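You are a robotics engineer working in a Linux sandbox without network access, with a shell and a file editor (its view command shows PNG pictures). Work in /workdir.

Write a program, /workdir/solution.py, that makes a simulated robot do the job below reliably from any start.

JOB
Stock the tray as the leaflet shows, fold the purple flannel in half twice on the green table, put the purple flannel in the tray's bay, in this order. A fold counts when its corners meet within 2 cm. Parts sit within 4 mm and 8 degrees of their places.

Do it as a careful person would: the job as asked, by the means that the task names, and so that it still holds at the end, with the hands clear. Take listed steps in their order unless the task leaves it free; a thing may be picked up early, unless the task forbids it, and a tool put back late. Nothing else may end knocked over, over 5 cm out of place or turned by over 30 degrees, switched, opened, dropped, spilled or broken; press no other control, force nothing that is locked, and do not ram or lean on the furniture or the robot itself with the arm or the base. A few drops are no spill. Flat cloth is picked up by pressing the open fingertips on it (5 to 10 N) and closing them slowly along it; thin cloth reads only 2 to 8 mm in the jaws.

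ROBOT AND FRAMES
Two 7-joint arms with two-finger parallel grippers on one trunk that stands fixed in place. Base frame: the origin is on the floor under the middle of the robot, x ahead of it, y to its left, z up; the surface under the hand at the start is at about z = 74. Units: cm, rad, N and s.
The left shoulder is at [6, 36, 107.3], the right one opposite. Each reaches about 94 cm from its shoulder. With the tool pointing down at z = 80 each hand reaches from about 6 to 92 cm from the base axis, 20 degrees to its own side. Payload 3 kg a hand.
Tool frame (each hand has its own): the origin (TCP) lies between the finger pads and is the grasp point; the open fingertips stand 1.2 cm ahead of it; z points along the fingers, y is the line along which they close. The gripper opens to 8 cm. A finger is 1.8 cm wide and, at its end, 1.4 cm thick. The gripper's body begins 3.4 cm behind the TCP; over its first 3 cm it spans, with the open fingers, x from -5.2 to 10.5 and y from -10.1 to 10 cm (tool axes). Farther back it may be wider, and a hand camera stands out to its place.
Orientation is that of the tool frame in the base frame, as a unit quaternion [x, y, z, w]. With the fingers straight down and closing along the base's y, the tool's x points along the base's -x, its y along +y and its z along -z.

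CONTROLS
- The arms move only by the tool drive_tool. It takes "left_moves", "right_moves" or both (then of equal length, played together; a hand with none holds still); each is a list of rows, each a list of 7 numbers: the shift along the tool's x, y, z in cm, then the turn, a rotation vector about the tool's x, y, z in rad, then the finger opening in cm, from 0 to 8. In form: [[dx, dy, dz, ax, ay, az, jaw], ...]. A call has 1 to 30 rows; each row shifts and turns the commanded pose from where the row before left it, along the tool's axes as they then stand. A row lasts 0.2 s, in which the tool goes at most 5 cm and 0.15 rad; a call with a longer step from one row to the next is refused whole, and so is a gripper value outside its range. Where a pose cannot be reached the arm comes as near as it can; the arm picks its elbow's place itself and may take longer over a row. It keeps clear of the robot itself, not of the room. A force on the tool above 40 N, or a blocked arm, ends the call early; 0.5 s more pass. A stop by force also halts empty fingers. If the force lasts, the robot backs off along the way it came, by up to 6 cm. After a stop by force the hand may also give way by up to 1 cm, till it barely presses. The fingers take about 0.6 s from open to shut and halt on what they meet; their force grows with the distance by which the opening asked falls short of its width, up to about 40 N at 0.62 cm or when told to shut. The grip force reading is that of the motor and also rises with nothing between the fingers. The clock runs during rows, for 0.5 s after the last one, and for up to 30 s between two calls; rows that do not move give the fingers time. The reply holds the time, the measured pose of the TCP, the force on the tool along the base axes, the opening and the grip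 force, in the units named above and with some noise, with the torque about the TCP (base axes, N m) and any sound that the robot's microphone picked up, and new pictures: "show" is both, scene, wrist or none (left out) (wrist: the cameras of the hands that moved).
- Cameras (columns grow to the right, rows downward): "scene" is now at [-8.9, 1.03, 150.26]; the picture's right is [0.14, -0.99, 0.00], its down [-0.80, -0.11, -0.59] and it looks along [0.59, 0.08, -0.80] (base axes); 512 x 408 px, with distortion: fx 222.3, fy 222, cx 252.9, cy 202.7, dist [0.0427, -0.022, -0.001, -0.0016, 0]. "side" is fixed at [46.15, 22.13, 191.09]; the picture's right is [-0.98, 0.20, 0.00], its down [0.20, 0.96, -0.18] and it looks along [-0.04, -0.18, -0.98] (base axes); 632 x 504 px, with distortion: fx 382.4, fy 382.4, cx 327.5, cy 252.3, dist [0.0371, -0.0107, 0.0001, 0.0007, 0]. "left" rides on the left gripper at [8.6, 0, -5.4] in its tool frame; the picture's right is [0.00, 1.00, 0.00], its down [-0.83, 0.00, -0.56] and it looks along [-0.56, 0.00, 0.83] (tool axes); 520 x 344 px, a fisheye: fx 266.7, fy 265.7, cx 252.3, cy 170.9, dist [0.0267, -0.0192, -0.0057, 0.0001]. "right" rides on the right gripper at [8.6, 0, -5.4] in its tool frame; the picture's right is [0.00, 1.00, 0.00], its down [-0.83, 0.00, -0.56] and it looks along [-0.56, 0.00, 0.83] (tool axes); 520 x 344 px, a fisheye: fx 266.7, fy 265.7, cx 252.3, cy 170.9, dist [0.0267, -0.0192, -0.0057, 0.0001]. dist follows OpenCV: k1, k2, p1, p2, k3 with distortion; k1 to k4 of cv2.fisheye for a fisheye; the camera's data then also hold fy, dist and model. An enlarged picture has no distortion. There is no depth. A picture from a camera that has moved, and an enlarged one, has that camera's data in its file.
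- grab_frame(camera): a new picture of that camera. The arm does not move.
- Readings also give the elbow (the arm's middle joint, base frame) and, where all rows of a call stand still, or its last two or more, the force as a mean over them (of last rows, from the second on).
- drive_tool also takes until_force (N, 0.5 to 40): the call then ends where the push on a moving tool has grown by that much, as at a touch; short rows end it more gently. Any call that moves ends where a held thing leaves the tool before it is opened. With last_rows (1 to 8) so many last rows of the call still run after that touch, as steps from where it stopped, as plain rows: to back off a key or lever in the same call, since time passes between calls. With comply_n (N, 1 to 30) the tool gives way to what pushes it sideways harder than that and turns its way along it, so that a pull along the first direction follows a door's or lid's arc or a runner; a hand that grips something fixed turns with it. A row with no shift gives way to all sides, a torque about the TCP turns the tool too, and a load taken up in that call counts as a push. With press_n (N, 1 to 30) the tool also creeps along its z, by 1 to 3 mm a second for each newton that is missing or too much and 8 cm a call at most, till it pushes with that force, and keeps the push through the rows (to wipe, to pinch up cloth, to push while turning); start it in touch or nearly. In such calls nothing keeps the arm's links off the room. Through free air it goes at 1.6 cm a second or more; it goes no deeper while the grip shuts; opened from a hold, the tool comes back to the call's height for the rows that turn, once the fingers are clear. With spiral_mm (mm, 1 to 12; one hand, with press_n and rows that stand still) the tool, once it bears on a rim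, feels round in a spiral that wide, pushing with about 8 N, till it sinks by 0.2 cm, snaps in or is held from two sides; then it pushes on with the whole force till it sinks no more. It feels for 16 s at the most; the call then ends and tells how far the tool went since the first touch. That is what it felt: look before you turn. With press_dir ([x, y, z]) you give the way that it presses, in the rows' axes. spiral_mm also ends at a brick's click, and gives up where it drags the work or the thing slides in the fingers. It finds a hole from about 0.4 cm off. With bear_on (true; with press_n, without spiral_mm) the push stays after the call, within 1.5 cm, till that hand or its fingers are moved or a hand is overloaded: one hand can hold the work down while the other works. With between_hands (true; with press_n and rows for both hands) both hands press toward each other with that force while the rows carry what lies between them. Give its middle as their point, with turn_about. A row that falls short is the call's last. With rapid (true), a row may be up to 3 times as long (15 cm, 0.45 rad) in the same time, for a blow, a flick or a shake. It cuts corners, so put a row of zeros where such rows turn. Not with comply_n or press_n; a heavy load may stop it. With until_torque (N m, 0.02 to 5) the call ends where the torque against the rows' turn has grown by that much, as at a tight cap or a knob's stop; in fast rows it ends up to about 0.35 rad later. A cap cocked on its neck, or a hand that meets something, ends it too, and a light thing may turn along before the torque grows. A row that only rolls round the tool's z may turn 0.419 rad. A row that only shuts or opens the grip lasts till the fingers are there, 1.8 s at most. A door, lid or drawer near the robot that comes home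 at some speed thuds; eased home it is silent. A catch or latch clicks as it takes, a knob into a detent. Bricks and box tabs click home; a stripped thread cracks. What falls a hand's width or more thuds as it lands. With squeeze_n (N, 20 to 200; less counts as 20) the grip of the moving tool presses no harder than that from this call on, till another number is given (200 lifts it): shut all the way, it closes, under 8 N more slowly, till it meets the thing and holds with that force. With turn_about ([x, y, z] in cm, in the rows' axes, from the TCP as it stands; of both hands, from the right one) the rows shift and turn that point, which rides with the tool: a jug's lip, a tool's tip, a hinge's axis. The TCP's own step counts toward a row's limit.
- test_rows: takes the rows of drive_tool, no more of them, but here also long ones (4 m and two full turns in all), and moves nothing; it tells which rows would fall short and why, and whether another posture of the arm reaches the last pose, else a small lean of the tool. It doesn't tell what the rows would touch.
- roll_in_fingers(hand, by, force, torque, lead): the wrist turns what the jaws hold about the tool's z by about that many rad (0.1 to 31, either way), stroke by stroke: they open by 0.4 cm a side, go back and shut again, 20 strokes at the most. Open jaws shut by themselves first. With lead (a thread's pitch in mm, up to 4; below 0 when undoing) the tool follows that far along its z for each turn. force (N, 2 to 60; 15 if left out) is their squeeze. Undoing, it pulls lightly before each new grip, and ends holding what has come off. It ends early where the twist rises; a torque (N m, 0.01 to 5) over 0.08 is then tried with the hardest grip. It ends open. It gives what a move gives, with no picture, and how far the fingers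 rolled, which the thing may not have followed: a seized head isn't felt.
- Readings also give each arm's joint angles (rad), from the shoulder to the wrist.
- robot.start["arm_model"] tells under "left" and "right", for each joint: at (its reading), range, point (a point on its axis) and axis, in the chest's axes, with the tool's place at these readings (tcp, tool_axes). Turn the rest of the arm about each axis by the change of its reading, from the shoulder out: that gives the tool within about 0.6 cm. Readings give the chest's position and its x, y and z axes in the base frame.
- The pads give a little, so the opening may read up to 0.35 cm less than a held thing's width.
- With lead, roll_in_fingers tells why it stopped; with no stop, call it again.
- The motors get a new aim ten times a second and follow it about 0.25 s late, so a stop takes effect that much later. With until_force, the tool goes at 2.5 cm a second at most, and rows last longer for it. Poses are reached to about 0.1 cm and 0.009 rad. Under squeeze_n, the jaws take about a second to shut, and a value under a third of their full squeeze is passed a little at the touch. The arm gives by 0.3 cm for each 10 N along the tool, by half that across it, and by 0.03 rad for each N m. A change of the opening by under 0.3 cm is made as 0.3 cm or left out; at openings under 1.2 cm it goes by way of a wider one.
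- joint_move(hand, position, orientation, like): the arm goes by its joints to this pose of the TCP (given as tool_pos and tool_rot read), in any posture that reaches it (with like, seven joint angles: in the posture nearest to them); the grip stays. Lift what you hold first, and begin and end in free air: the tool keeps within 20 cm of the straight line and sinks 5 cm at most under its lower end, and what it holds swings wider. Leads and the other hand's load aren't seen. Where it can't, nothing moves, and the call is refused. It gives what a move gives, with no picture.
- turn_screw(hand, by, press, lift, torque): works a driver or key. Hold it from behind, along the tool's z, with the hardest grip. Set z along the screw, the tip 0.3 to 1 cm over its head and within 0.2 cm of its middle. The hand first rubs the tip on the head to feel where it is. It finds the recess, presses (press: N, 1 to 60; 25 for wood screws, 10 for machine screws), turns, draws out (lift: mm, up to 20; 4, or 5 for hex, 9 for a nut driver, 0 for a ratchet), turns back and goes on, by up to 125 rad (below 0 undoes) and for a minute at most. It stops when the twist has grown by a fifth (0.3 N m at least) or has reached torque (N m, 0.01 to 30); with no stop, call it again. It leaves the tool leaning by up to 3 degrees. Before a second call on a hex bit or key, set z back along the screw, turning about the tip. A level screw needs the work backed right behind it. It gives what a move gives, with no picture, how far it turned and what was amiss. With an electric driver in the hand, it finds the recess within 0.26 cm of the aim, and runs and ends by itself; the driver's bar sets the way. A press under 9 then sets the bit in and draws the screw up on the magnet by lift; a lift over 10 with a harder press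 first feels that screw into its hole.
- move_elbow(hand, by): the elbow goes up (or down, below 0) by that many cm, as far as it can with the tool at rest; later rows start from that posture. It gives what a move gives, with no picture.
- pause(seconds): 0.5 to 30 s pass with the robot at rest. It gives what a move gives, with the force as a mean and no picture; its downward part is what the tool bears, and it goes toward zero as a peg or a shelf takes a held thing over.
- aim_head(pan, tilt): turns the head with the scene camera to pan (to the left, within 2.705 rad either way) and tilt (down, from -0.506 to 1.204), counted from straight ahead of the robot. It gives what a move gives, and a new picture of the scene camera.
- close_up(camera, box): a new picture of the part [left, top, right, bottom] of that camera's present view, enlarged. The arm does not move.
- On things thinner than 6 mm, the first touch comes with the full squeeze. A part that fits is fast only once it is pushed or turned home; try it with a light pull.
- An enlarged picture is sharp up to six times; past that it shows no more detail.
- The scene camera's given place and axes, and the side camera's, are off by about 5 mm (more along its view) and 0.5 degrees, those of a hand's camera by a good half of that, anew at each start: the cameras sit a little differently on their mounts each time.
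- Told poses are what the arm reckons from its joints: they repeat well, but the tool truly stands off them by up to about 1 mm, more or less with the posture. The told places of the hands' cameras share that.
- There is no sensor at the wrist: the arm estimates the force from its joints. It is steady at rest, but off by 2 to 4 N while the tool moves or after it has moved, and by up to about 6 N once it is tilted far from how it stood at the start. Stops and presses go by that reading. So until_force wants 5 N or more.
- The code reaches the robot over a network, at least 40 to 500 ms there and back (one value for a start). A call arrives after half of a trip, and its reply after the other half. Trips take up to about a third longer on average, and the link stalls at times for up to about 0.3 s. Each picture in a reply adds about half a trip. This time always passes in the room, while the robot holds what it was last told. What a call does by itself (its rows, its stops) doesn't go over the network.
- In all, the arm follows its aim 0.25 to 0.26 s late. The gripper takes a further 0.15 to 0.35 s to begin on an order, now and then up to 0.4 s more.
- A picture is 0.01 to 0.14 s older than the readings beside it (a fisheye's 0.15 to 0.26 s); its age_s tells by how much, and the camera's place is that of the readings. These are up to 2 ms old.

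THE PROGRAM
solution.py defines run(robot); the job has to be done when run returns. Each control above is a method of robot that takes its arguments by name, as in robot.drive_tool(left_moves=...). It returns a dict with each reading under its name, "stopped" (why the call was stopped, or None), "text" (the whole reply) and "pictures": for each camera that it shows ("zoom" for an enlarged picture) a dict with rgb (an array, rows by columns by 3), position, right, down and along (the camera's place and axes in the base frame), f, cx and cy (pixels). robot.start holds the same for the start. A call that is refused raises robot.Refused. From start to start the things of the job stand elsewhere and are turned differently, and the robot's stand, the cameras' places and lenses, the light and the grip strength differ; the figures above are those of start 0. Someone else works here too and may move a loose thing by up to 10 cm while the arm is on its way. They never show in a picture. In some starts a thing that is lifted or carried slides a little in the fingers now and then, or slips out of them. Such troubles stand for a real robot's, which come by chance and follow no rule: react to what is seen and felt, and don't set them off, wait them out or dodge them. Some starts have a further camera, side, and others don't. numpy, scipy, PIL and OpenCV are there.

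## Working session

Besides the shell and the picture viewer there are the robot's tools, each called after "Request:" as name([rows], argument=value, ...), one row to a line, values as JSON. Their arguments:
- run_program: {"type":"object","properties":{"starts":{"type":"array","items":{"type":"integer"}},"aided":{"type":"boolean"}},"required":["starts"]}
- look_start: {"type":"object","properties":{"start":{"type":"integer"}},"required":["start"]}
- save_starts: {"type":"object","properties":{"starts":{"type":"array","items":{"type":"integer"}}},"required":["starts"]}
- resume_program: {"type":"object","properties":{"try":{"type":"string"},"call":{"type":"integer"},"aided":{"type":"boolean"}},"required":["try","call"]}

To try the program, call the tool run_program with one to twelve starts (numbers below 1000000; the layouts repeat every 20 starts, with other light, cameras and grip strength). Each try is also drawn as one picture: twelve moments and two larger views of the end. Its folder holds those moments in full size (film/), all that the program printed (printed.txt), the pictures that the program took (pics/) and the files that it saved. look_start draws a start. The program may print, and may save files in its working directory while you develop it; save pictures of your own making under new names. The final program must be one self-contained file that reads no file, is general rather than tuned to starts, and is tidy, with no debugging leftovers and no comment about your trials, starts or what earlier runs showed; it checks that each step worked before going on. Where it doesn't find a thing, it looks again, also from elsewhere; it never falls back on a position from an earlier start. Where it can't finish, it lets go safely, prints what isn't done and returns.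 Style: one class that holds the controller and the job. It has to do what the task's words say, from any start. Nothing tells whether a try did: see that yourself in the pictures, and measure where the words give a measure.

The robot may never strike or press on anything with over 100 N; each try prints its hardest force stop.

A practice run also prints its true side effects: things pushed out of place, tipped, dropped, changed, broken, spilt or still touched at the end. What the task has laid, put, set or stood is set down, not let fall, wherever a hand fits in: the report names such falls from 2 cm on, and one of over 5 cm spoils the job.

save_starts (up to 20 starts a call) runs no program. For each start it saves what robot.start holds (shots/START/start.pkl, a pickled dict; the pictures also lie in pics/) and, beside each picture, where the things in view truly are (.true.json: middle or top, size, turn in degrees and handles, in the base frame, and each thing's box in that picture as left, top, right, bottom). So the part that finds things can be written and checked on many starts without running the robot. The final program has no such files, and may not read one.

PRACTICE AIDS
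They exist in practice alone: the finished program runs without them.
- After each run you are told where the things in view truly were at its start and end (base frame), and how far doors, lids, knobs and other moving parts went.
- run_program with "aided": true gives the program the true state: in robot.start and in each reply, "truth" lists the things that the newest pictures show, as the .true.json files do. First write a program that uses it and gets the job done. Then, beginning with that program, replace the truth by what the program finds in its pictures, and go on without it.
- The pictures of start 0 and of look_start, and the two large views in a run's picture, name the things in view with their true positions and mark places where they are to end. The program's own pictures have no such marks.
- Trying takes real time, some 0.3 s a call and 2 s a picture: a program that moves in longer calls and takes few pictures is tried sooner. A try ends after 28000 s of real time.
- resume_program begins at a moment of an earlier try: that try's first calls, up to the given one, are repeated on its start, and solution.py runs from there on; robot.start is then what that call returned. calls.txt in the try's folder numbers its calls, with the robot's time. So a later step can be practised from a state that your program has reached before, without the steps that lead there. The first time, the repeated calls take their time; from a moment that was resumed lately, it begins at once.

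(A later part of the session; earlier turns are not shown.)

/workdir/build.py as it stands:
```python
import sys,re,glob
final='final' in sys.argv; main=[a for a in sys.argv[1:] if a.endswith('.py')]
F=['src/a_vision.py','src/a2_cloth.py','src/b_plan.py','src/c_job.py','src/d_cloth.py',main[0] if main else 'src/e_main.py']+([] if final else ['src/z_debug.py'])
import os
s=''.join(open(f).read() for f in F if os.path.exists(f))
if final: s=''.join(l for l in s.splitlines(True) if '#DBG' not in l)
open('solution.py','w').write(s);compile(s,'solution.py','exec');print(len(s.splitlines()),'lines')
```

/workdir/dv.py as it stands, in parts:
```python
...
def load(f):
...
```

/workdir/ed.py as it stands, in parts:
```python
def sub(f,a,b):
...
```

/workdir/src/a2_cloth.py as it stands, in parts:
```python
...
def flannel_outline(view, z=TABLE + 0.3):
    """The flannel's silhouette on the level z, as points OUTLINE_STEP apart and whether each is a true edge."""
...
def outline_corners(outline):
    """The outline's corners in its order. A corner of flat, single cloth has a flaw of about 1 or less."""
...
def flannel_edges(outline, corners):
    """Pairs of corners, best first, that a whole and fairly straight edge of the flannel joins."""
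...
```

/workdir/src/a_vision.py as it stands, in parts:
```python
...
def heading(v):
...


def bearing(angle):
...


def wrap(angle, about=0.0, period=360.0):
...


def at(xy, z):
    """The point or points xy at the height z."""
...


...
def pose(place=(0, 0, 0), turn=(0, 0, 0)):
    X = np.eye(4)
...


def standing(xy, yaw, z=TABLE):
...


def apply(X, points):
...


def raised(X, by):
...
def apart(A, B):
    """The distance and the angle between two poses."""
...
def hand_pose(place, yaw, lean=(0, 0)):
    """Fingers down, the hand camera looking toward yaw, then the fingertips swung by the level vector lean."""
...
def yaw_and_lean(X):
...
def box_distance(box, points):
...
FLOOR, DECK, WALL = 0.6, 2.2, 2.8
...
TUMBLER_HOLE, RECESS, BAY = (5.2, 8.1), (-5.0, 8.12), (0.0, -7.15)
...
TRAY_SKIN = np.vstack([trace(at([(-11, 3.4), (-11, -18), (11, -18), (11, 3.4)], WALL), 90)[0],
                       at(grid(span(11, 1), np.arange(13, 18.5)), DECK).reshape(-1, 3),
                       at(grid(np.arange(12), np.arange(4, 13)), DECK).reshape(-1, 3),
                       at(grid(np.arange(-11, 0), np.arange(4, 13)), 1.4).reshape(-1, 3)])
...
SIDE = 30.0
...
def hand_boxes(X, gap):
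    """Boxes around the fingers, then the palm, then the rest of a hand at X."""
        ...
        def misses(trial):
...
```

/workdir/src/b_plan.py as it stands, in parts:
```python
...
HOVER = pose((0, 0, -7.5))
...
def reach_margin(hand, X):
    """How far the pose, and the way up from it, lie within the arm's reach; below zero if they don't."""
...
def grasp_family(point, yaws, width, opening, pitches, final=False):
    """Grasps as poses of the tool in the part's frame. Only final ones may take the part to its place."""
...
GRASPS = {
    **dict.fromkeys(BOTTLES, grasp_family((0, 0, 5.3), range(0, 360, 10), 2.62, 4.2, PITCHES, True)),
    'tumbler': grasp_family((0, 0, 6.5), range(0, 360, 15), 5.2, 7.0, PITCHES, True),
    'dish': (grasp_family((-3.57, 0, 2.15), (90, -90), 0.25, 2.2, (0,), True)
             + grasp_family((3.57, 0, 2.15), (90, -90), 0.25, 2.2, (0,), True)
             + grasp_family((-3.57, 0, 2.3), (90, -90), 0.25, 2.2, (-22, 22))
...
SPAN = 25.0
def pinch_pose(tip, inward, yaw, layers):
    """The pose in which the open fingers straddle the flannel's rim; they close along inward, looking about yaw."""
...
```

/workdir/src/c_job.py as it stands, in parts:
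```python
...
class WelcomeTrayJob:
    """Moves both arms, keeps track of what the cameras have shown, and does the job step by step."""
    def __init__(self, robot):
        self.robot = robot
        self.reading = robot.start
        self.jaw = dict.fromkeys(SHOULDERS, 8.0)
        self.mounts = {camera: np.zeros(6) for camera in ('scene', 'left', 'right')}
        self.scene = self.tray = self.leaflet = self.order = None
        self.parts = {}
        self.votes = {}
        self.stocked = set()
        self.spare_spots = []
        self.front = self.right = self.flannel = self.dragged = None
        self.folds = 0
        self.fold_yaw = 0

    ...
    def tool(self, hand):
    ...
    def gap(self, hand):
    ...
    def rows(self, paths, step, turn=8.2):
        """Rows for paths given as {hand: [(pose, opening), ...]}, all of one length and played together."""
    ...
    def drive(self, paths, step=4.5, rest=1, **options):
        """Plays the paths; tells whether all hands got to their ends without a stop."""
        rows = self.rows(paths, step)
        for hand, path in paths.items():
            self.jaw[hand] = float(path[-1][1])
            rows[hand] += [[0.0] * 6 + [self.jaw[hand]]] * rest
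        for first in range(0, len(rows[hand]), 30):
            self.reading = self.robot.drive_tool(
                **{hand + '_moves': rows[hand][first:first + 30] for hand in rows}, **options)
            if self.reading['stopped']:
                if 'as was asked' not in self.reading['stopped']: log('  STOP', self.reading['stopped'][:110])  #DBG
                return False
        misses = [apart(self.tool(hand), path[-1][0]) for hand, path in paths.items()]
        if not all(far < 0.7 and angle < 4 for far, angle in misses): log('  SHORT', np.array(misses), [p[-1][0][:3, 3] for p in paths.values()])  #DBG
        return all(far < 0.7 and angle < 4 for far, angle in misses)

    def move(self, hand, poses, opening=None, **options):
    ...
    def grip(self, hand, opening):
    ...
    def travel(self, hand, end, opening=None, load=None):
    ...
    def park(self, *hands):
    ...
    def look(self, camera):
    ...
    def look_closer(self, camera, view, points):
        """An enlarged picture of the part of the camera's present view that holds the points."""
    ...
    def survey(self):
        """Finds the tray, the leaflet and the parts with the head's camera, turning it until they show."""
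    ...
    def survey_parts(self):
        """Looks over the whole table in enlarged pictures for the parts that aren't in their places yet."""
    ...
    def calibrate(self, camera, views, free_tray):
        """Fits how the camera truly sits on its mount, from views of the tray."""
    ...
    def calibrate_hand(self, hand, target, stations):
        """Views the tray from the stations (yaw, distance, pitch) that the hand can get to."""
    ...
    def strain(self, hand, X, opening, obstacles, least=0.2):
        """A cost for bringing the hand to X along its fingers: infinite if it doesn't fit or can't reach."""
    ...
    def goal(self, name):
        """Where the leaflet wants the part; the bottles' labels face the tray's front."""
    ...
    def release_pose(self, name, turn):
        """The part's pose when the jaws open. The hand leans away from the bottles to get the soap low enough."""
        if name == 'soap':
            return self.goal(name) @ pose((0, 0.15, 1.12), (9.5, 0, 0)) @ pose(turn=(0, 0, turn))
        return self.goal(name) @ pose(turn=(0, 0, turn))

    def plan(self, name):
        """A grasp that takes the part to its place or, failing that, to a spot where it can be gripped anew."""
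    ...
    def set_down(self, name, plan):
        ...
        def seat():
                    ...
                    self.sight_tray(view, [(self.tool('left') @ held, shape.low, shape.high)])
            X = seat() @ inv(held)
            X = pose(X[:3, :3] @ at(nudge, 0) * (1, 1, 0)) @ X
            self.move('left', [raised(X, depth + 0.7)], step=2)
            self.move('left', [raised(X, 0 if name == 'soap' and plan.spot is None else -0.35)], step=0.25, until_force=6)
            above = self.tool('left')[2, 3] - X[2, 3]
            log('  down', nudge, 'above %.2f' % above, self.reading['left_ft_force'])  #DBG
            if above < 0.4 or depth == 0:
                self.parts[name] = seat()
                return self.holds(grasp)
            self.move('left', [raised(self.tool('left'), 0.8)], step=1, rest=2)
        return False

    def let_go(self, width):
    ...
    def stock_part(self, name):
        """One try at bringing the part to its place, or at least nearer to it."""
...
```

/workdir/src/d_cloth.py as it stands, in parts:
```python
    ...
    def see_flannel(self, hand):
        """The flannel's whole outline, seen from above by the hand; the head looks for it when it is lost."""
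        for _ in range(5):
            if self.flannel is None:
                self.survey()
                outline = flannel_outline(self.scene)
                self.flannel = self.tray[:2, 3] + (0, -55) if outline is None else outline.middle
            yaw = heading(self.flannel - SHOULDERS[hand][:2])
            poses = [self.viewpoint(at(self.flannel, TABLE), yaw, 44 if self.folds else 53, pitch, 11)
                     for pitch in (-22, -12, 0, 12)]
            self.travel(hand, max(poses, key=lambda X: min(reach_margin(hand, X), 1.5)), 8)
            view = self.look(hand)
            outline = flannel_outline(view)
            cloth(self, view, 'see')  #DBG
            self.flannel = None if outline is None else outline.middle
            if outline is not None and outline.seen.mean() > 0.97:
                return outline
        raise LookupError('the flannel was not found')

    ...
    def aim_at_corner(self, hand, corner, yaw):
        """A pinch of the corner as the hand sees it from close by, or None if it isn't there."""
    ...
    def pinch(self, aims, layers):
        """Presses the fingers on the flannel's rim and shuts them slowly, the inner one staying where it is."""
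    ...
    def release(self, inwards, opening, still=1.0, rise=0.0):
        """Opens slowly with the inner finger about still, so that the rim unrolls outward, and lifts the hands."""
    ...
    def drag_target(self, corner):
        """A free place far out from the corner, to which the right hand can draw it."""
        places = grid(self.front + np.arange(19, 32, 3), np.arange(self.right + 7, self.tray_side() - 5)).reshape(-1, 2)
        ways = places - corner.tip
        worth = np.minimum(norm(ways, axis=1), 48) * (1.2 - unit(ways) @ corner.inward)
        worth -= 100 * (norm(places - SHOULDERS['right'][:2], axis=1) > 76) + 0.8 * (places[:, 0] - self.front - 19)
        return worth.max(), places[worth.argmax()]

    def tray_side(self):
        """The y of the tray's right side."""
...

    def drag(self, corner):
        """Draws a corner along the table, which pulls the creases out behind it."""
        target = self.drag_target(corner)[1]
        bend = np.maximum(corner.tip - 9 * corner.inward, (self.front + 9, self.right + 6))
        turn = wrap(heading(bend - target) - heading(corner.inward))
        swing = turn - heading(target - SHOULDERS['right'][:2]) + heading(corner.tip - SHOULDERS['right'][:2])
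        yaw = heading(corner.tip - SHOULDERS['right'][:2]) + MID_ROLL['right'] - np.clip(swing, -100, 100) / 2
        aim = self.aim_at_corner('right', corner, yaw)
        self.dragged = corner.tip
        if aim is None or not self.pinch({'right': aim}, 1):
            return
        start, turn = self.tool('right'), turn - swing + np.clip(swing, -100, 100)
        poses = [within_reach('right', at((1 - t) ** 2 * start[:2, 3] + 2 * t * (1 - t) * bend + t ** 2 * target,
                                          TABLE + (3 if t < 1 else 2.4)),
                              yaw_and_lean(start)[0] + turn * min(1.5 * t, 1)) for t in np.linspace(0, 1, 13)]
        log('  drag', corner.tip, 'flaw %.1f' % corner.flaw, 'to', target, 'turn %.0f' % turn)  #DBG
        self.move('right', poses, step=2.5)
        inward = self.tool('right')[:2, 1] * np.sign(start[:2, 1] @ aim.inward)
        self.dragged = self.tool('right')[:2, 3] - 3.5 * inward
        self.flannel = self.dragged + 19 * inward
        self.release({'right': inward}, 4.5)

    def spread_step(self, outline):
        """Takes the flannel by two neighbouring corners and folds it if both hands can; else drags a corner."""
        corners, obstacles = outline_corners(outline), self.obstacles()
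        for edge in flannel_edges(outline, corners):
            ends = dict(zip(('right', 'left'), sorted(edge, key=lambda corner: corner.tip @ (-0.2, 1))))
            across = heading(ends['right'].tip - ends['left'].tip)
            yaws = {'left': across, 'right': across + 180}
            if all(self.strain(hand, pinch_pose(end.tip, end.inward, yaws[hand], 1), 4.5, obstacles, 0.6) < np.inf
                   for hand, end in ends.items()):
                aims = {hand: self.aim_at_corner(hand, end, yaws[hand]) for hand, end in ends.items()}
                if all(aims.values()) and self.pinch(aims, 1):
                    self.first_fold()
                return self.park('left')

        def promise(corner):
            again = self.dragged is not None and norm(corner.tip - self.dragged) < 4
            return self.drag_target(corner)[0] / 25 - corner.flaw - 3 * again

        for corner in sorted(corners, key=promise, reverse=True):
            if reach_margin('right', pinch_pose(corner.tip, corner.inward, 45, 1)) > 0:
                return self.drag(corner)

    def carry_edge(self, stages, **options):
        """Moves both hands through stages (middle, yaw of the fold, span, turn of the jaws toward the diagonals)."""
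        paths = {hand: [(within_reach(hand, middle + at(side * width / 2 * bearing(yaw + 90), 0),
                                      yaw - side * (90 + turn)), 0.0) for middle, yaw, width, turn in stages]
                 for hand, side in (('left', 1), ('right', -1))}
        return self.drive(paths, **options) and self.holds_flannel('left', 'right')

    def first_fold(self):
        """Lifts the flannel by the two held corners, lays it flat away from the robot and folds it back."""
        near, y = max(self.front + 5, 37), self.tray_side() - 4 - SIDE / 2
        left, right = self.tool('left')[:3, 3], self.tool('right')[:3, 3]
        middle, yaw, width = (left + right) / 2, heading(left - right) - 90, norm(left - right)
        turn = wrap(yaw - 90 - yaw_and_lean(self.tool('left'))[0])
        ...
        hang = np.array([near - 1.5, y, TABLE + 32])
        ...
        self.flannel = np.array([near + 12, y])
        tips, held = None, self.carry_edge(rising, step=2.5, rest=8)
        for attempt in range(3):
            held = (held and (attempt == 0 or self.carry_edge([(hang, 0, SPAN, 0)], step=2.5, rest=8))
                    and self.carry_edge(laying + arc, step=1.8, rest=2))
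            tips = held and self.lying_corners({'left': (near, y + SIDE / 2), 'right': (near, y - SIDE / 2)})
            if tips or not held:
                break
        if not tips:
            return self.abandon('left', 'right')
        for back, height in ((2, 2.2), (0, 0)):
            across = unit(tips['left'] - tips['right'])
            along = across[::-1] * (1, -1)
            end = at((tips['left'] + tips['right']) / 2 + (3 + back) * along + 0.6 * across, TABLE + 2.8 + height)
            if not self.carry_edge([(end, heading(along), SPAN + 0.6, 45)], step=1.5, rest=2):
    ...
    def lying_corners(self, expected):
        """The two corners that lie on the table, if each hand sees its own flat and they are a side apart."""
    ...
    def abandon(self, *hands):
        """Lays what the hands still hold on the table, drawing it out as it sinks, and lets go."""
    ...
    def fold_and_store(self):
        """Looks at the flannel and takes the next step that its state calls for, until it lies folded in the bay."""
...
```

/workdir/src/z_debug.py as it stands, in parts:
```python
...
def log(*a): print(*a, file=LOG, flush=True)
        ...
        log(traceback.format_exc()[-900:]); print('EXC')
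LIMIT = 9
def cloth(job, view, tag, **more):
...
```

```bash
cd /workdir; for s in 36 37; do echo == $s; sed -n '/calibrate right/,$p' runs/023_start$s/log.txt | grep -v "hover\|changed\|press" | cut -c1-150; done; python3 cv.py 'see' 5 330 023_start34 023_start36 2>&1 | tail -n 3
```

```text
== 36
calibrate right [ 0.18  0.37 -0.03  0.04  0.01  0.06] 0.97 E[0.13 0.14 0.  ] y0 t0/0
  see open 0.36 own [[47.2, -18.3, 74.3], [39.2, -31.8, 74.4], [44.4, -29.8, 75.4], [62.2, -19.4, 74.3]]
state 0 t 152.9 area 313 [23.55 17.83] fill 0.75
    pinch 1 0.4 0.44
  SHORT [[0.71 0.4 ]
 [0.5  0.47]] [array([ 35.5 ,   2.58, 106.  ]), array([ 35.5 , -22.42, 106.  ])]
  ABANDON [0.42, 0.24]
  see open 0.37 own [[48.5, -8.8, 74.3], [45.3, -27.7, 75.1], [51.3, -6.5, 74.3], [47.0, 4.6, 74.4]]
state 0 t 209.9 area 317 [15.   32.38] fill 0.65
    pinch 1 0.46
  drag [51.35 -6.49] flaw 0.6 to [ 55.5 -55. ] turn -109
  STOP stopped in row 5 (right hand): the held thing left the tool; the commanded pose is now the measured one
  see open 0.37 own [[48.9, -8.9, 74.3], [45.3, -27.7, 75.1], [51.5, -6.5, 74.3], [47.0, 4.6, 74.3]]
state 0 t 229.7 area 316 [14.92 32.26] fill 0.66
    pinch 1 0.36
  drag [ 46.02 -28.27] flaw 3.2 to [ 43.5 -68. ] turn -50
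  see open 0.41 own [[55.5, -48.6, 74.3], [42.4, -69.5, 76.0], [58.0, -46.0, 74.3], [53.3, -33.2, 74.3]]
state 0 t 252.5 area 350 [15.   36.08] fill 0.65
    pinch 1 0.48
  drag [ 58.07 -46.22] flaw 1.3 to [55.5  4. ] turn 88
  STOP stopped in row 11 (right hand): the held thing left the tool; the commanded pose is now the measured one
  see open 0.42 own [[60.5, -44.2, 74.3], [53.4, -67.5, 75.9], [62.4, -40.8, 74.3], [54.3, -30.0, 74.3]]
state 0 t 272.1 area 357 [15.73 35.17] fill 0.65
    pinch 1 0.48
  drag [ 62.47 -40.6 ] flaw 1.3 to [43.5  4. ] turn 90
  see open 0.42 own [[45.1, 4.6, 74.3], [68.8, -0.1, 75.9], [40.9, 5.9, 74.7], [31.2, -4.7, 74.3]]
state 0 t 296.5 area 362 [34.84 16.07] fill 0.65
    pinch 1 0.46
  drag [69.68  0.34] flaw 1.9 to [ 43.5 -68. ] turn -131
  see open 0.43 own [[59.5, -52.3, 74.3], [41.8, -69.9, 76.0], [62.7, -50.5, 74.6], [59.6, -36.0, 74.3]]
state 0 t 323.1 area 367 [16.17 35.41] fill 0.64
    pinch 1 0.26
  drag [ 62.78 -50.62] flaw 1.3 to [55.5  4. ] turn 104
  see open 0.44 own [[57.6, 2.3, 74.3], [73.1, -16.5, 75.6], [55.7, 6.3, 74.7], [41.0, 4.1, 74.3]]
state 0 t 351.2 area 370 [16.31 35.1 ] fill 0.65
    pinch 1 0.42
  drag [ 73.96 -16.59] flaw 1.1 to [ 43.5 -68. ] turn -105
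  see open 0.48 own [[61.8, -54.3, 74.3], [42.0, -69.2, 75.9], [65.6, -53.1, 74.7], [63.7, -37.2, 74.3]]
state 0 t 376.4 area 405 [16.86 36.82] fill 0.65
    pinch 1 0.42
  drag [ 63.69 -37.09] flaw 1.9 to [43.5  4. ] turn 82
CLOTH False
== 37
calibrate right [-0.18  0.04 -0.65 -0.24 -0.05  0.45] 0.74 E[0.04 0.1  0.  ] y0 t0/0
  see open 0.38 own [[47.9, -29.3, 74.3], [48.2, -45.4, 74.4], [54.5, -42.1, 74.8], [62.6, -22.4, 74.3]]
state 0 t 237.3 area 331 [23.93 18.29] fill 0.76
    pinch 1 0.39
  drag [ 47.99 -46.05] flaw 0.8 to [ 53.5 -71. ] turn 44
  see open 0.47 own [[40.8, -55.7, 74.3], [53.9, -72.9, 75.0], [57.5, -65.9, 74.4], [55.3, -41.6, 74.3]]
state 0 t 259.6 area 408 [22.   26.49] fill 0.70
    pinch 1 0.64
  drag [ 53.73 -39.65] flaw 2.2 to [53.5 -1. ] turn 16
  see open 0.82 own [[43.3, -24.4, 74.3], [53.6, -38.0, 75.2], [71.9, -15.7, 74.3], [53.7, 0.8, 74.3]]
state 0 t 283.2 area 728 [26.91 30.78] fill 0.88
    pinch 1 0.39
  drag [ 53.78 -39.13] flaw 1.1 to [ 53.5 -71. ] turn -9
  see open 0.91 own [[45.0, -53.8, 74.3], [53.2, -73.6, 75.2], [73.8, -52.8, 74.3], [53.5, -31.6, 74.3]]
state 0 t 306.7 area 811 [30.01 30.59] fill 0.88
    pinch 1 0.62
  drag [ 52.69 -31.45] flaw 0.8 to [53.5 -1. ] turn -3
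  see open 0.9 own [[43.4, -21.8, 74.3], [50.9, -38.8, 75.2], [72.4, -19.5, 74.3], [53.7, 2.3, 74.3]]
state 0 t 330.1 area 803 [29.74 30.52] fill 0.88
    pinch 1 0.39
  drag [ 51.01 -40.04] flaw 1.1 to [ 53.5 -71. ] turn 11
  see open 0.92 own [[43.6, -56.0, 74.3], [53.6, -73.6, 75.1], [72.1, -51.1, 74.3], [50.2, -32.4, 74.3]]
state 0 t 353.7 area 816 [30.67 29.67] fill 0.90
    pinch 1 0.53
  drag [ 49.52 -32.13] flaw 1.3 to [53.5 -1. ] turn -14
  see open 0.92 own [[41.1, -20.1, 74.3], [46.8, -38.2, 75.1], [70.2, -21.5, 74.3], [53.7, 2.6, 74.3]]
state 0 t 377.4 area 815 [29.7  30.82] fill 0.89
    pinch 1 0.39
  drag [ 46.93 -39.35] flaw 1.1 to [ 53.5 -71. ] turn 28
  see open 0.92 own [[42.3, -57.5, 74.3], [53.9, -73.9, 75.0], [70.3, -49.8, 74.3], [46.6, -33.2, 74.3]]
state 0 t 400.9 area 817 [30.65 29.79] fill 0.90
    pinch 1 0.48
  drag [ 69.86 -49.64] flaw 0.7 to [65.5 -1. ] turn 94
  see open 1.0 own [[61.1, -40.1, 74.3], [83.2, -21.2, 75.0], [65.3, 0.7, 74.3], [42.7, -17.4, 74.3]]
  see open 1.0 own [[61.1, -40.1, 74.3], [83.2, -21.2, 75.0], [65.3, 0.7, 74.3], [42.7, -17.4, 74.3]]
state 0 t 429.3 area 886 [29.99 30.15] fill 0.98
    pinch 1 0.37 0.39
  lying open 0.49 own [[48.3, -27.4, 84.8], [41.3, -28.5, 74.3], [41.8, 0.9, 74.3], [48.8, -2.1, 84.7]]
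  lying open 0.49 own [[48.3, -27.4, 84.8], [41.3, -28.5, 74.3], [41.8, 0.9, 74.3], [48.8, -2.1, 84.7]]
    servo left [-0.    0.08]
  servo open 0.47 own [[46.1, -25.8, 77.9], [41.3, -28.4, 74.3], [41.9, 1.0, 74.3], [46.8, -0.2, 77.8]]
    servo right [-0.31 -0.02]
  servo open 0.47 own [[46.1, -25.8, 77.9], [41.3, -28.4, 74.3], [41.9, 1.0, 74.3], [46.8, -0.2, 77.8]]
    end [ 44.31 -13.21  76.8 ] {'left': array([41.6 ,  0.96]), 'right': array([ 41.  , -28.45])}
CLOTH False
    L=open(run+'/log.txt','rb').read()
      ~~~~^^^^^^^^^^^^^^^^^^^^^
FileNotFoundError: [Errno 2] No such file or directory: '023_start34/log.txt'
```

```bash
cd /workdir; cat cv.py
```

```text
from dv import *
def show_cloth(v,C=None,size=50,px=9,centre=None,marks=()):
    o=flannel_outline(v)
    c=centre if centre is not None else o.middle if o is not None else v.eye[:2]
    xs=c[0]-span(size/2,1/px);ys=c[1]-span(size/2,1/px);P=project(v,at(grid(xs,ys),74.3));im=(sample(v.rgb,P)*in_picture(v,P)[...,None]).astype(np.uint8)
    im=np.uint8(255*(im/255.)**.7)
    q=lambda p:(int((ys[0]-p[1])*px),int((xs[0]-p[0])*px))
    if o is not None:
        for p,s in zip(o.points[::2],o.seen[::2]): im[np.clip(q(p)[1],0,len(im)-1),np.clip(q(p)[0],0,len(im)-1)]=(255,255,0) if s else (0,0,255)
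        K=outline_corners(o)
        for k in K: cv2.line(im,q(k.tip),q(k.tip+3*k.inward),(255,0,0),1);cv2.putText(im,'%.1f'%k.flaw,q(k.tip-2.5*k.inward+(0,1.5)),0,.45,(200,0,0),1)
        for a,b in flannel_edges(o,K): cv2.line(im,q(a.tip),q(b.tip),(0,255,255),1)
    if C is not None:
        for i,p in enumerate(C): cv2.circle(im,q(p),3,(0,255,0),1);cv2.putText(im,str(i),q(np.array(p[:2])+(-.3,-.6)),0,.4,(0,255,0),1)
    for p in marks: cv2.drawMarker(im,q(p),(255,128,0),0,8)
    return im
def mont(out,cols,f='v/a.png'):
    while len(out)%cols: out.append(out[0]*0)
    cv2.imwrite(f,np.vstack([np.hstack(out[i:i+cols]) for i in range(0,len(out),cols)])[...,::-1])
if __name__=='__main__':
    # python3 cv.py regex cols size run...
    out=[];size=int(sys.argv[3]);cols=int(sys.argv[2])
    for run in sys.argv[4:]:
        L=open(run+'/log.txt','rb').read()
        for f in sorted(glob.glob(run+'/d*.pkl')):
            d=pickle.load(open(f,'rb'));line=L[:d['line']].decode().splitlines()[-1]
            if d['name']=='cloth' and re.search(sys.argv[1],line+' '+f[-8:]) and len(out)<24:
                d=load(f);t=d['truth'].get('purple flannel');im=show_cloth(d['view'],t and t['own_corners'],size,1500//cols/size,d.get('centre'),d.get('marks',()))
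                cv2.putText(im,run.split('start')[-1]+' '+f[-7:-4]+line[:22],(3,14),0,.45,(0,0,0),1);out.append(im)
    mont(out,cols)
```

```bash
cd /workdir; python3 cv.py '^  see' 5 64 runs/023_start34 runs/023_start37 2>&1 | tail -n 3
```

```text
(no output)
```

View /workdir/v/a.png

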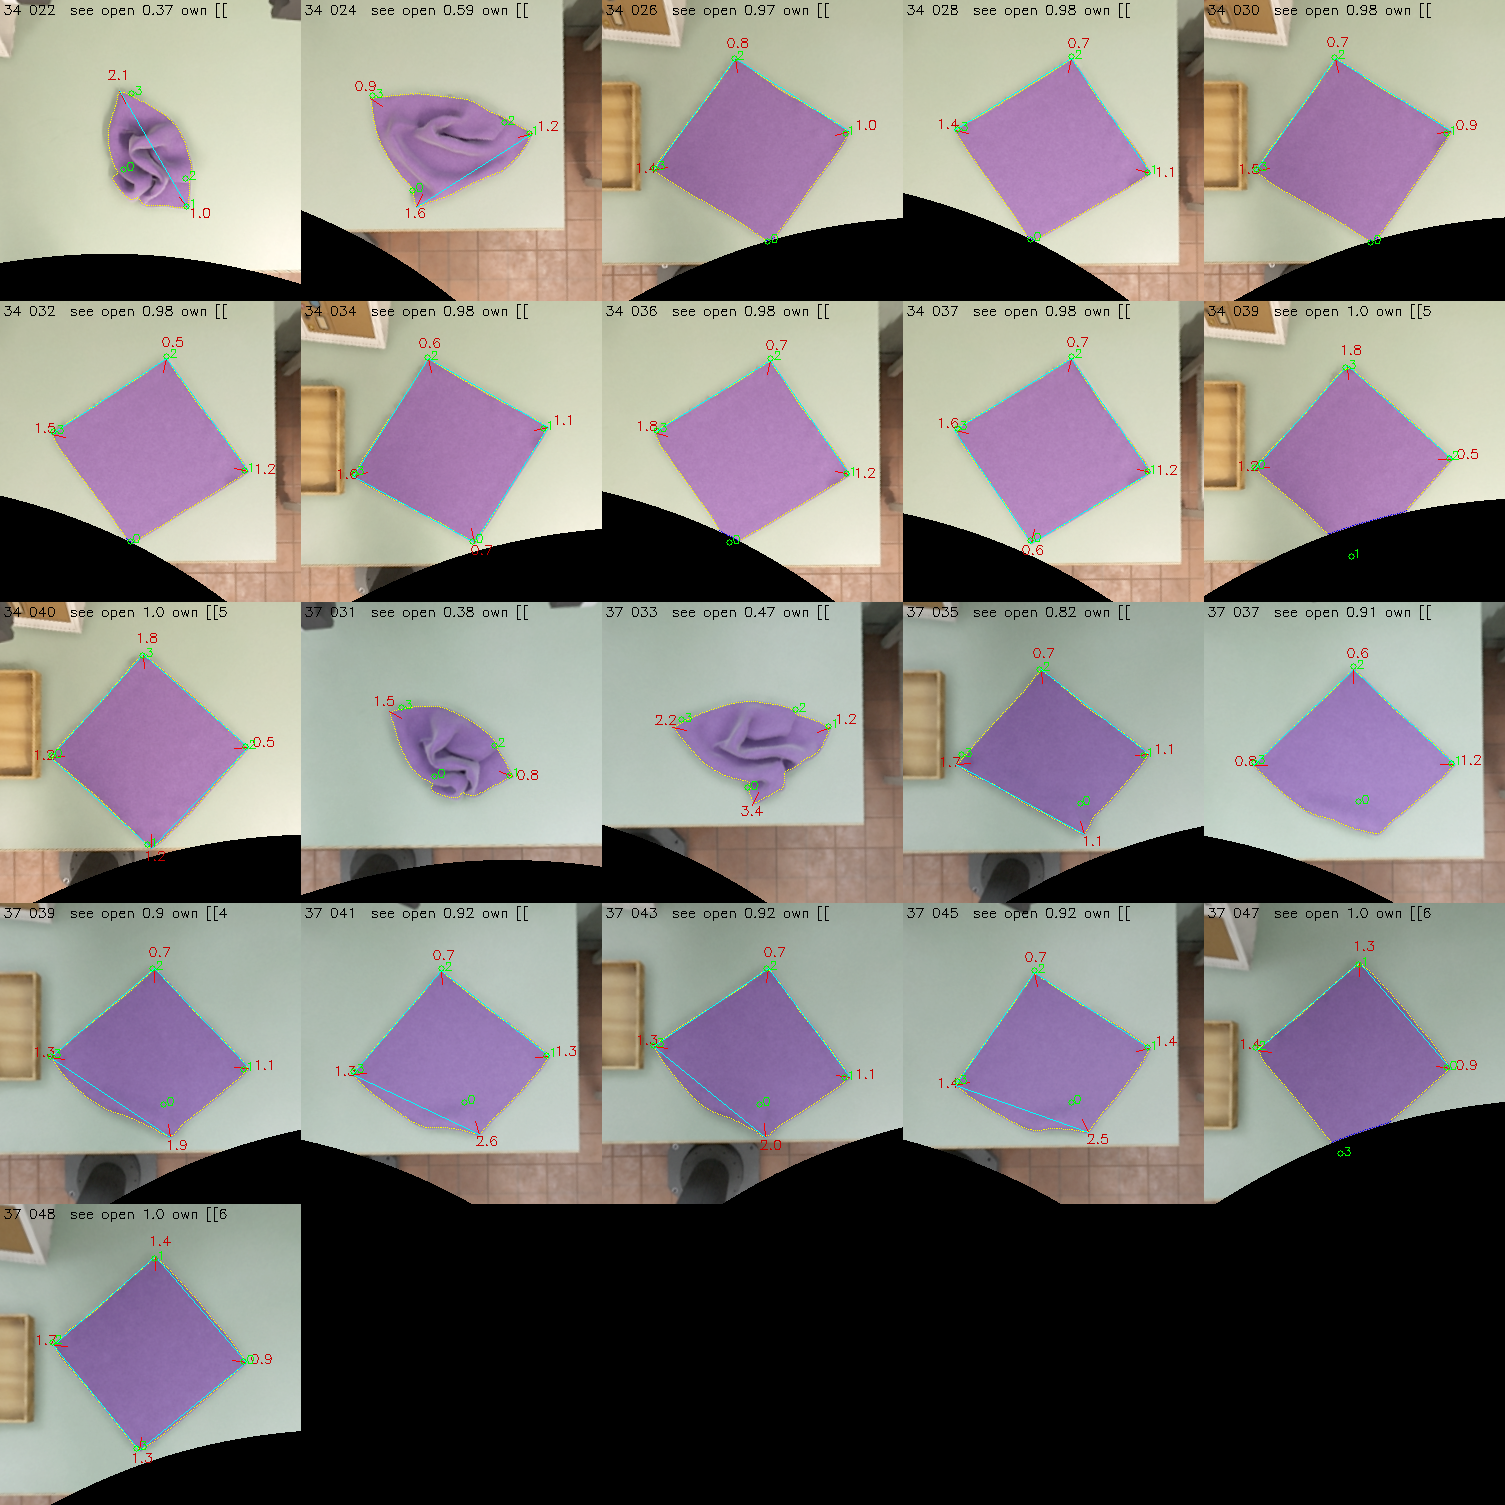

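```bash
cd /workdir; cat dv.py | head -n 20; grep -n "def hand_boxes" -A 22 src/a_vision.py; grep -n "def hand_pose" -A 14 src/a_vision.py; grep -n "^LEAFLET\|^FACE\|^TRAY_SKIN\|^BAY\|^SIDE\|^DECK\|^TABLE" src/a_vision.py
```

```text
# view dumps: python3 dv.py run_dir 'regex' [max] -> v/a.png ; draws model lines
import sys,pickle,glob,re,cv2,numpy as np
src=open('src/a_vision.py').read()+(open('src/a2_cloth.py').read() if glob.glob('src/a2_cloth.py') else '');exec(src)
def load(f):
    d=pickle.load(open(f,'rb'));p=dict(d['picture']);p['rgb']=cv2.imdecode(p['rgb'],1);d['view']=make_view(p,d['mount'],d['boxes']);return d
def draw(d,z=1.5):
    v=d['view'];im=cv2.resize(v.rgb,None,fx=z,fy=z,interpolation=cv2.INTER_CUBIC)
    if d['X'] is not None and (d['name'] in SHAPES or d['name']=='tray'):
        L=tray_lines if d['name']=='tray' else part_lines(SHAPES[d['name']])
        P=apply(d['X'],L(v,d['X'])[0]);s=in_sight(v,P)
        for q,ok in zip(project(v,P),s): cv2.circle(im,tuple(int(t) for t in (q+.5)*z),1,(255,0,0) if ok else (0,0,255),-1)
    return im
if __name__=='__main__':
    run=sys.argv[1];L=open(run+'/log.txt','rb').read();out=[]
    for f in sorted(glob.glob(run+'/d*.pkl')):
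        n=pickle.load(open(f,'rb'))['line'];line=L[:n].decode().splitlines()[-1]
        if re.search(sys.argv[2],line+' '+f[-8:]):
            print(f[-8:],line[:100]);im=draw(load(f),1.2);cv2.putText(im,f[-8:-4],(5,20),0,.6,(255,255,0),2);out.append(im)
            if len(out)>=(int(sys.argv[3]) if len(sys.argv)>3 else 4): break
    while len(out)%2: out.append(out[0]*0)
203:def hand_boxes(X, gap):
204-    """Boxes around the fingers, then the palm, then the rest of a hand at X."""
205-    boxes = []
206-    for wide, thick, near, far in ((0.95, 1.5, -0.6, 1.2), (1.05, 2.1, -1.8, -0.6), (1.1, 2.7, -3.4, -1.8)):
207-        boxes.append((X, (-wide, gap / 2, near), (wide, gap / 2 + thick, far)))
208-        boxes.append((X, (-wide, -gap / 2 - thick, near), (wide, -gap / 2, far)))
209-    return boxes + [(X, (-3.2, -10.2, -12), (3.2, 10.2, -3.4)), (X, (-5.2, -5, -22), (5.2, 5, -3.4)),
210-                    (X, (0, -5, -12), (10.5, 5, -3.4))]
211-
212-
213-# ---------------------------------------------------------------- pictures
214-
215-def log_colour(rgb):
216-    level = np.log(np.asarray(rgb, np.float32) + 6)
217-    return np.stack([level[..., 0] - level[..., 1], level[..., 2] - level[..., 1], level.max(-1)], -1)
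218-
219-
220-def relative_colour(view):
221-    """The picture's colours relative to that of the green table, which takes the camera's cast out."""
222-    colour = log_colour(cv2.GaussianBlur(view.rgb, (0, 0), 0.6))
223-    points = at(grid(np.arange(35, 100), np.arange(-70, 60)), TABLE)
224-    on_table = sample(colour, project(view, points))[in_sight(view, points)]
225-    table = TABLE_COLOUR
80:def hand_pose(place, yaw, lean=(0, 0)):
81-    """Fingers down, the hand camera looking toward yaw, then the fingertips swung by the level vector lean."""
82-    return pose(place, (lean[1], -lean[0], 0)) @ pose(turn=(0, 0, yaw)) @ pose(turn=(0, 180, 0))
83-
84-
85-def yaw_and_lean(X):
86-    lean = unit(X[:2, 2]) * (180 - tilt_of(X))
87-    return heading(-(pose(turn=(-lean[1], lean[0], 0)) @ X)[:3, 0]), lean
88-
89-
90-def ring(a, b, corner, z, count=32):
91-    """A level rectangle of half sides a and b with rounded corners; a circle when all three are equal."""
92-    u = bearing((np.arange(count) + 0.5) * 360 / count).T
93-    return at(np.sign(u) * (np.array([a, b]) - corner) + corner * u, z)
94-
15:TABLE = 74.0
171:TRAY_SKIN = np.vstack([trace(at([(-11, 3.4), (-11, -18), (11, -18), (11, 3.4)], WALL), 90)[0],
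177:FACE = pose(turn=(0, 28, 0))
178:FACE_HALF, FACE_HEIGHT = 21.0, 29.8
179:FACE_CORNERS = apply(FACE, [(0, FACE_HALF, 0), (0, -FACE_HALF, 0), (0, -FACE_HALF, FACE_HEIGHT),
181:LEAFLET_SKIN = apply(FACE, grid([0], span(FACE_HALF, 1.5), np.linspace(0, FACE_HEIGHT, 21)).reshape(-1, 3))
183:SIDE = 30.0
200:TABLE_COLOUR = np.array([-0.11, -0.15, 5.0], np.float32)
```

```bash
cd /workdir; cat > t11.py <<'E'
from dv import *
for f in ['runs/023_start34/d026.pkl','runs/023_start34/d030.pkl','runs/023_start37/d035.pkl','runs/023_start37/d039.pkl']:
    d=load(f);o=flannel_outline(d['view']);K=outline_corners(o)
    print(f,d['tray'][:2,3],d['truth'].get('leaflet',{}).get('centre'))
    for edge in flannel_edges(o,K):
        ends = dict(zip(('right', 'left'), sorted(edge, key=lambda corner: corner.tip @ (-0.2, 1))))
        across = heading(ends['right'].tip - ends['left'].tip)
        yaws = {'left': across, 'right': across + 180}
        s=''
        for h,e in ends.items():
            X=pinch_pose(e.tip,e.inward,yaws[h],1)
            room=min(box_distance(b,apply(d['tray'],TRAY_SKIN)).min() for b in hand_boxes(X,4.5))
            s+=' %s %s yaw %.0f reach %.1f %.1f room %.1f'%(h,e.tip.round(),yaw_and_lean(X)[0],reach_margin(h,X),reach_margin(h,X@HOVER),room)
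        print(s)
E
python3 t11.py
```

```text
runs/023_start34/d026.pkl [60.54949724 17.15836605] [91.5, 10.2, 87.3]Traceback (most recent call last):
  File "/workdir/t11.py", line 11, in <module>
    X=pinch_pose(e.tip,e.inward,yaws[h],1)
      ^^^^^^^^^^
NameError: name 'pinch_pose' is not defined
```

```bash
cd /workdir; sed -i "s/;exec(src)/+open('src\/b_plan.py').read();exec(src)/" dv.py; python3 t11.py
```

```text
runs/023_start34/d026.pkl [60.54949724 17.15836605] [91.5, 10.2, 87.3]
 right [ 77. -21.] yaw 101 reach 7.6 8.5 room 16.2 left [53. -4.] yaw 12 reach 10.4 10.4 room 0.3
 right [ 61. -46.] yaw 13 reach 22.4 23.6 room 32.6 left [ 77. -21.] yaw -79 reach -11.7 -11.0 room 11.0
runs/023_start34/d030.pkl [60.54949724 17.15836605] [91.5, 10.2, 87.3]
 right [ 61. -45.] yaw 9 reach 22.6 23.8 room 31.6 left [ 77. -20.] yaw -79 reach -10.7 -10.0 room 9.7
 right [ 77. -20.] yaw 101 reach 7.4 8.3 room 14.9 left [52. -3.] yaw 11 reach 10.7 10.7 room 0.0
runs/023_start37/d035.pkl [60.44420394 22.10359611] [94.4, 21.8, 87.3]
 right [ 54. -39.] yaw 6 reach 16.8 16.8 room 31.1 left [ 72. -16.] yaw -83 reach -4.5 -3.8 room 9.9
 right [ 37. -25.] yaw 108 reach 3.4 3.4 room 23.0 left [51.  2.] yaw -172 reach 12.2 12.2 room 0.0
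runs/023_start37/d039.pkl [60.44420394 22.10359611] [94.4, 21.8, 87.3]
 right [ 51. -40.] yaw -3 reach 14.4 14.4 room 32.1 left [ 72. -20.] yaw -92 reach -7.2 -6.5 room 13.5
 right [ 72. -20.] yaw 88 reach 11.4 12.3 room 18.8 left [53.  2.] yaw -7 reach 14.9 14.9 room 0.0
 right [ 36. -23.] yaw 100 reach 3.7 3.7 room 22.4 left [53.  2.] yaw 173 reach 9.1 9.1 room 0.0
```

```bash
cd /workdir; cat ed.py
python3 - <<'E'
exec(open('ed.py').read())
sub('d_cloth.py',"44 if self.folds else 53, pitch, 11)","44 if self.folds else 53, pitch, 5)")
sub('d_cloth.py',"np.arange(self.right + 7, self.tray_side() - 5))","np.arange(self.right + 8, self.tray_side() - 11))")
s=open('src/d_cloth.py').read()
a=s.index("    def spread_step"); b=s.index("    def carry_edge")
s=s[:a]+'''    def take_edge(self, edges):
        """Pinches the ends of the best edge that both hands get at; None if there is none, else whether they hold."""
        obstacles = self.obstacles()
        for edge in edges:
            ends = dict(zip(('right', 'left'), sorted(edge, key=lambda corner: corner.tip @ (-0.2, 1))))
            across = heading(ends['right'].tip - ends['left'].tip)
            yaws = {'left': across, 'right': across + 180}
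            if all(self.strain(hand, pinch_pose(end.tip, end.inward, yaws[hand], 1), 4.5, obstacles, 0.6) < np.inf
                   for hand, end in ends.items()):
                aims = {hand: self.aim_at_corner(hand, end, yaws[hand]) for hand, end in ends.items()}
                return all(aims.values()) and self.pinch(aims, 1)
        return None

    def spread_step(self, outline):
        """Folds the flannel if it lies flat. Else drags a corner or, when drags don't help, lifts it by an edge."""
        corners = outline_corners(outline)
        edges = flannel_edges(outline, corners)
        flat = len(edges) == 4 and outline.area > 0.935 * SIDE ** 2
        self.areas.append(outline.area)
        stuck = len(self.areas) > 2 and outline.area < self.areas[-3] + 70
        if flat or stuck and outline.area > 0.6 * SIDE ** 2:
            held = self.take_edge(edges)
            if held:
                self.lay_out(flat)
            if held is not None:
                return self.park('left')

        def promise(corner):
            again = self.dragged is not None and norm(corner.tip - self.dragged) < 4
            sides = sum(end is corner for edge in edges for end in edge) * (outline.area > 0.6 * SIDE ** 2)
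            return self.drag_target(corner)[0] / 25 - corner.flaw - 3 * again + 1.3 * sides + self.random.random()

        for corner in sorted(corners, key=promise, reverse=True):
            if reach_margin('right', pinch_pose(corner.tip, corner.inward, 45, 1)) > 0:
                over = stuck and outline.area < 0.6 * SIDE ** 2
                self.areas = [] if over else self.areas
                return self.drag(corner, over)

'''+s[b:]
open('src/d_cloth.py','w').write(s)
sub('d_cloth.py','''    def first_fold(self):
        """Lifts the flannel by the two held corners, lays it flat away from the robot and folds it back."""''','''    def lay_out(self, fold):
        """Lifts the flannel by the two held corners, lays it flat away from the robot and, if asked, folds it back."""''')
sub('d_cloth.py','''        tips, held = None, self.carry_edge(rising, step=2.5, rest=8)
        for attempt in range(3):
            held = (held and (attempt == 0 or self.carry_edge([(hang, 0, SPAN, 0)], step=2.5, rest=8))
                    and self.carry_edge(laying + arc, step=1.8, rest=2))
            tips = held and self.lying_corners({'left': (near, y + SIDE / 2), 'right': (near, y - SIDE / 2)})
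            if tips or not held:
                break
        if not tips:
            return self.abandon('left', 'right')
''','''        if not (self.carry_edge(rising, step=2.5, rest=8) and self.carry_edge(laying + arc * fold, step=1.8, rest=2)):
            return self.abandon('left', 'right')
        tips = fold and self.lying_corners({'left': (near, y + SIDE / 2), 'right': (near, y - SIDE / 2)})
        if not tips:
            log('  LAY FLAT', fold)  #DBG
            self.carry_edge(arc[::-1] * fold + [laying[-1][:3] + (-45,)], step=1.8, rest=2)
            return self.release({'left': bearing(-135), 'right': bearing(135)}, 4.5)
''')
sub('d_cloth.py',"(3 + back) * along + 0.6 * across","(3.9 + back) * along + 0.25 * across")
sub('d_cloth.py','''    def drag(self, corner):
        """Draws a corner along the table, which pulls the creases out behind it."""
        target = self.drag_target(corner)[1]
''','''    def drag(self, corner, lift):
        """Draws a corner along the table, which pulls the creases out behind it; a lift lets layers fall apart."""
        target = self.drag_target(corner)[1]
''')
sub('d_cloth.py','''        log('  drag', corner.tip, 'flaw %.1f' % corner.flaw, 'to', target, 'turn %.0f' % turn)  #DBG
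''','''        if lift:
            poses[:9] = [raised(X, height) for X, height in zip(poses[:1] * 2 + poses[2:9], (8, 34, 32, 28, 23, 18, 13, 8, 4))]
        log('  drag', corner.tip, 'flaw %.1f' % corner.flaw, 'to', target, 'turn %.0f' % turn, 'LIFT' * bool(lift))  #DBG
''')
sub('c_job.py',"        self.folds = 0\n","        self.areas = []\n        self.random = np.random.default_rng(0)\n        self.folds = 0\n")
sub('c_job.py','''        misses = [apart(self.tool(hand), path[-1][0]) for hand, path in paths.items()]
        if not all(far < 0.7 and angle < 4 for far, angle in misses): log('  SHORT', np.array(misses), [p[-1][0][:3, 3] for p in paths.values()])  #DBG
        return all(far < 0.7 and angle < 4 for far, angle in misses)
''','''        misses = np.array([apart(self.tool(hand), path[-1][0]) for hand, path in paths.items()])
        if not (misses < (0.6 + 0.02 * way, 4)).all(): log('  SHORT', misses.ravel(), [p[-1][0][:3, 3] for p in paths.values()])  #DBG
        return bool((misses < (0.6 + 0.02 * way, 4)).all())
''')
sub('c_job.py','''        rows = self.rows(paths, step)
        for hand, path in paths.items():
''','''        rows = self.rows(paths, step)
        way = max(apart(self.tool(hand), path[-1][0])[0] for hand, path in paths.items())
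        for hand, path in paths.items():
''')
sub('c_job.py','''                self.parts[name] = seat()
''','''                self.parts[name] = self.goal(name) if plan.spot is None and name == 'soap' else seat()
''')
sub('c_job.py',"self.goal(name) @ pose((0, 0.15, 1.12), (9.5, 0, 0))","self.goal(name) @ pose((0, 0.15, 3.32 - GRASPS[name][0].pose[2, 3]), (9.5, 0, 0))")
sub('z_debug.py',"LIMIT = 9","LIMIT = 10")
E
cat > m_cloth.py <<'E'

    def do(self):
        self.survey()
        self.calibrate_hand('left', (0, 11, DECK), ((-55, 22, 0), (0, 30, -15), (55, 22, 0)))
        self.park()
        self.scene = self.look('scene')
        self.calibrate('scene', [self.look_closer('scene', self.scene, apply(self.tray, TRAY_SKIN * 1.3))], False)
        self.survey_parts()
        def stock(name):
            for _ in range(2):
                log(name, 't', self.reading['t'])
                if self.stock_part(name):
                    self.stocked.add(name); break
                if name in self.parts and apart(self.parts[name], self.goal(name))[0] < 2: break
        for name in self.order + ['dish']: stock(name)
        rng = np.random.default_rng(int(self.scene.rgb.sum()))
        rest = GRASPS['soap'][2:]; let_go = self.let_go
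        for i, g in enumerate(rng.permutation([2.2, 2.5, 2.7, 2.9])):
            GRASPS['soap'] = grasp_family((0, 0, g), (0, 180), 3.52, 5.2, (0,), True) + rest
            small = rng.random() < 0.5
            def slow(width):
                self.grip('left', width + 0.3); let_go(width)
            self.let_go = slow if small else let_go
            log('soap t', self.reading['t'])
            self.stock_part('soap'); self.let_go = let_go
            t, d = TRUTH['guest soap'], TRUTH['soap dish']
            off = np.array(t['centre']) - d['centre']
            log('EXP', g, small, off, wrap(t['yaw'] - d['yaw'], 0, 180), t['tilt'])
            if i == 3 or norm(off[:2]) > 1.5 or t['tilt'] > 5: break
            X = hand_pose(at(t['centre'][:2], 77.95), wrap(t['yaw'], 90, 180))
            self.travel('left', X @ HOVER, 7); self.move('left', [X], step=1.5); self.grip('left', 0)
            log('  regrip', self.gap('left'))
            self.move('left', [raised(X, 3)], step=1)
            spot = apply(self.tray, at(BAY, 0))[:2]
            Y = hand_pose(at(spot, 77.45), heading(self.tray[:2, 0]) + 90)
            self.move('left', [raised(Y, 3.5), Y], step=1.5); let_go(5.5)
            self.parts['soap'] = standing(spot, heading(self.tray[:2, 0]), 74.6)
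        self.stocked.add('soap')
        stock('tumbler')
        self.park()
        self.scene = self.look('scene')
        log('CLOTH', self.fold_and_store())


def run(robot):
    WelcomeTrayJob(robot).do()
E
python3 build.py m_cloth.py; grep -n "^def raised" -A3 src/a_vision.py; grep -n "^BAY\|^RECESS\|^HOLES\|^FLOOR\|DECK," src/a_vision.py | head
```

```text
def sub(f,a,b):
    f='/workdir/src/'+f;s=open(f).read();assert s.count(a)==1,(f,a[:60],s.count(a));open(f,'w').write(s.replace(a,b))
1665 lines
67:def raised(X, by):
68-    return pose((0, 0, by)) @ X
69-
70-
159:FLOOR, DECK, WALL = 0.6, 2.2, 2.8
160:HOLES = [(x, 15.1) for x in (-8.1, -2.7, 2.7, 8.1)]
```

```bash
cd /workdir; python3 cv.py 'lying|servo|GAP' 6 22 runs/023_start35 runs/023_start34 2>&1 | tail -n 3
```

```text
(no output)
```

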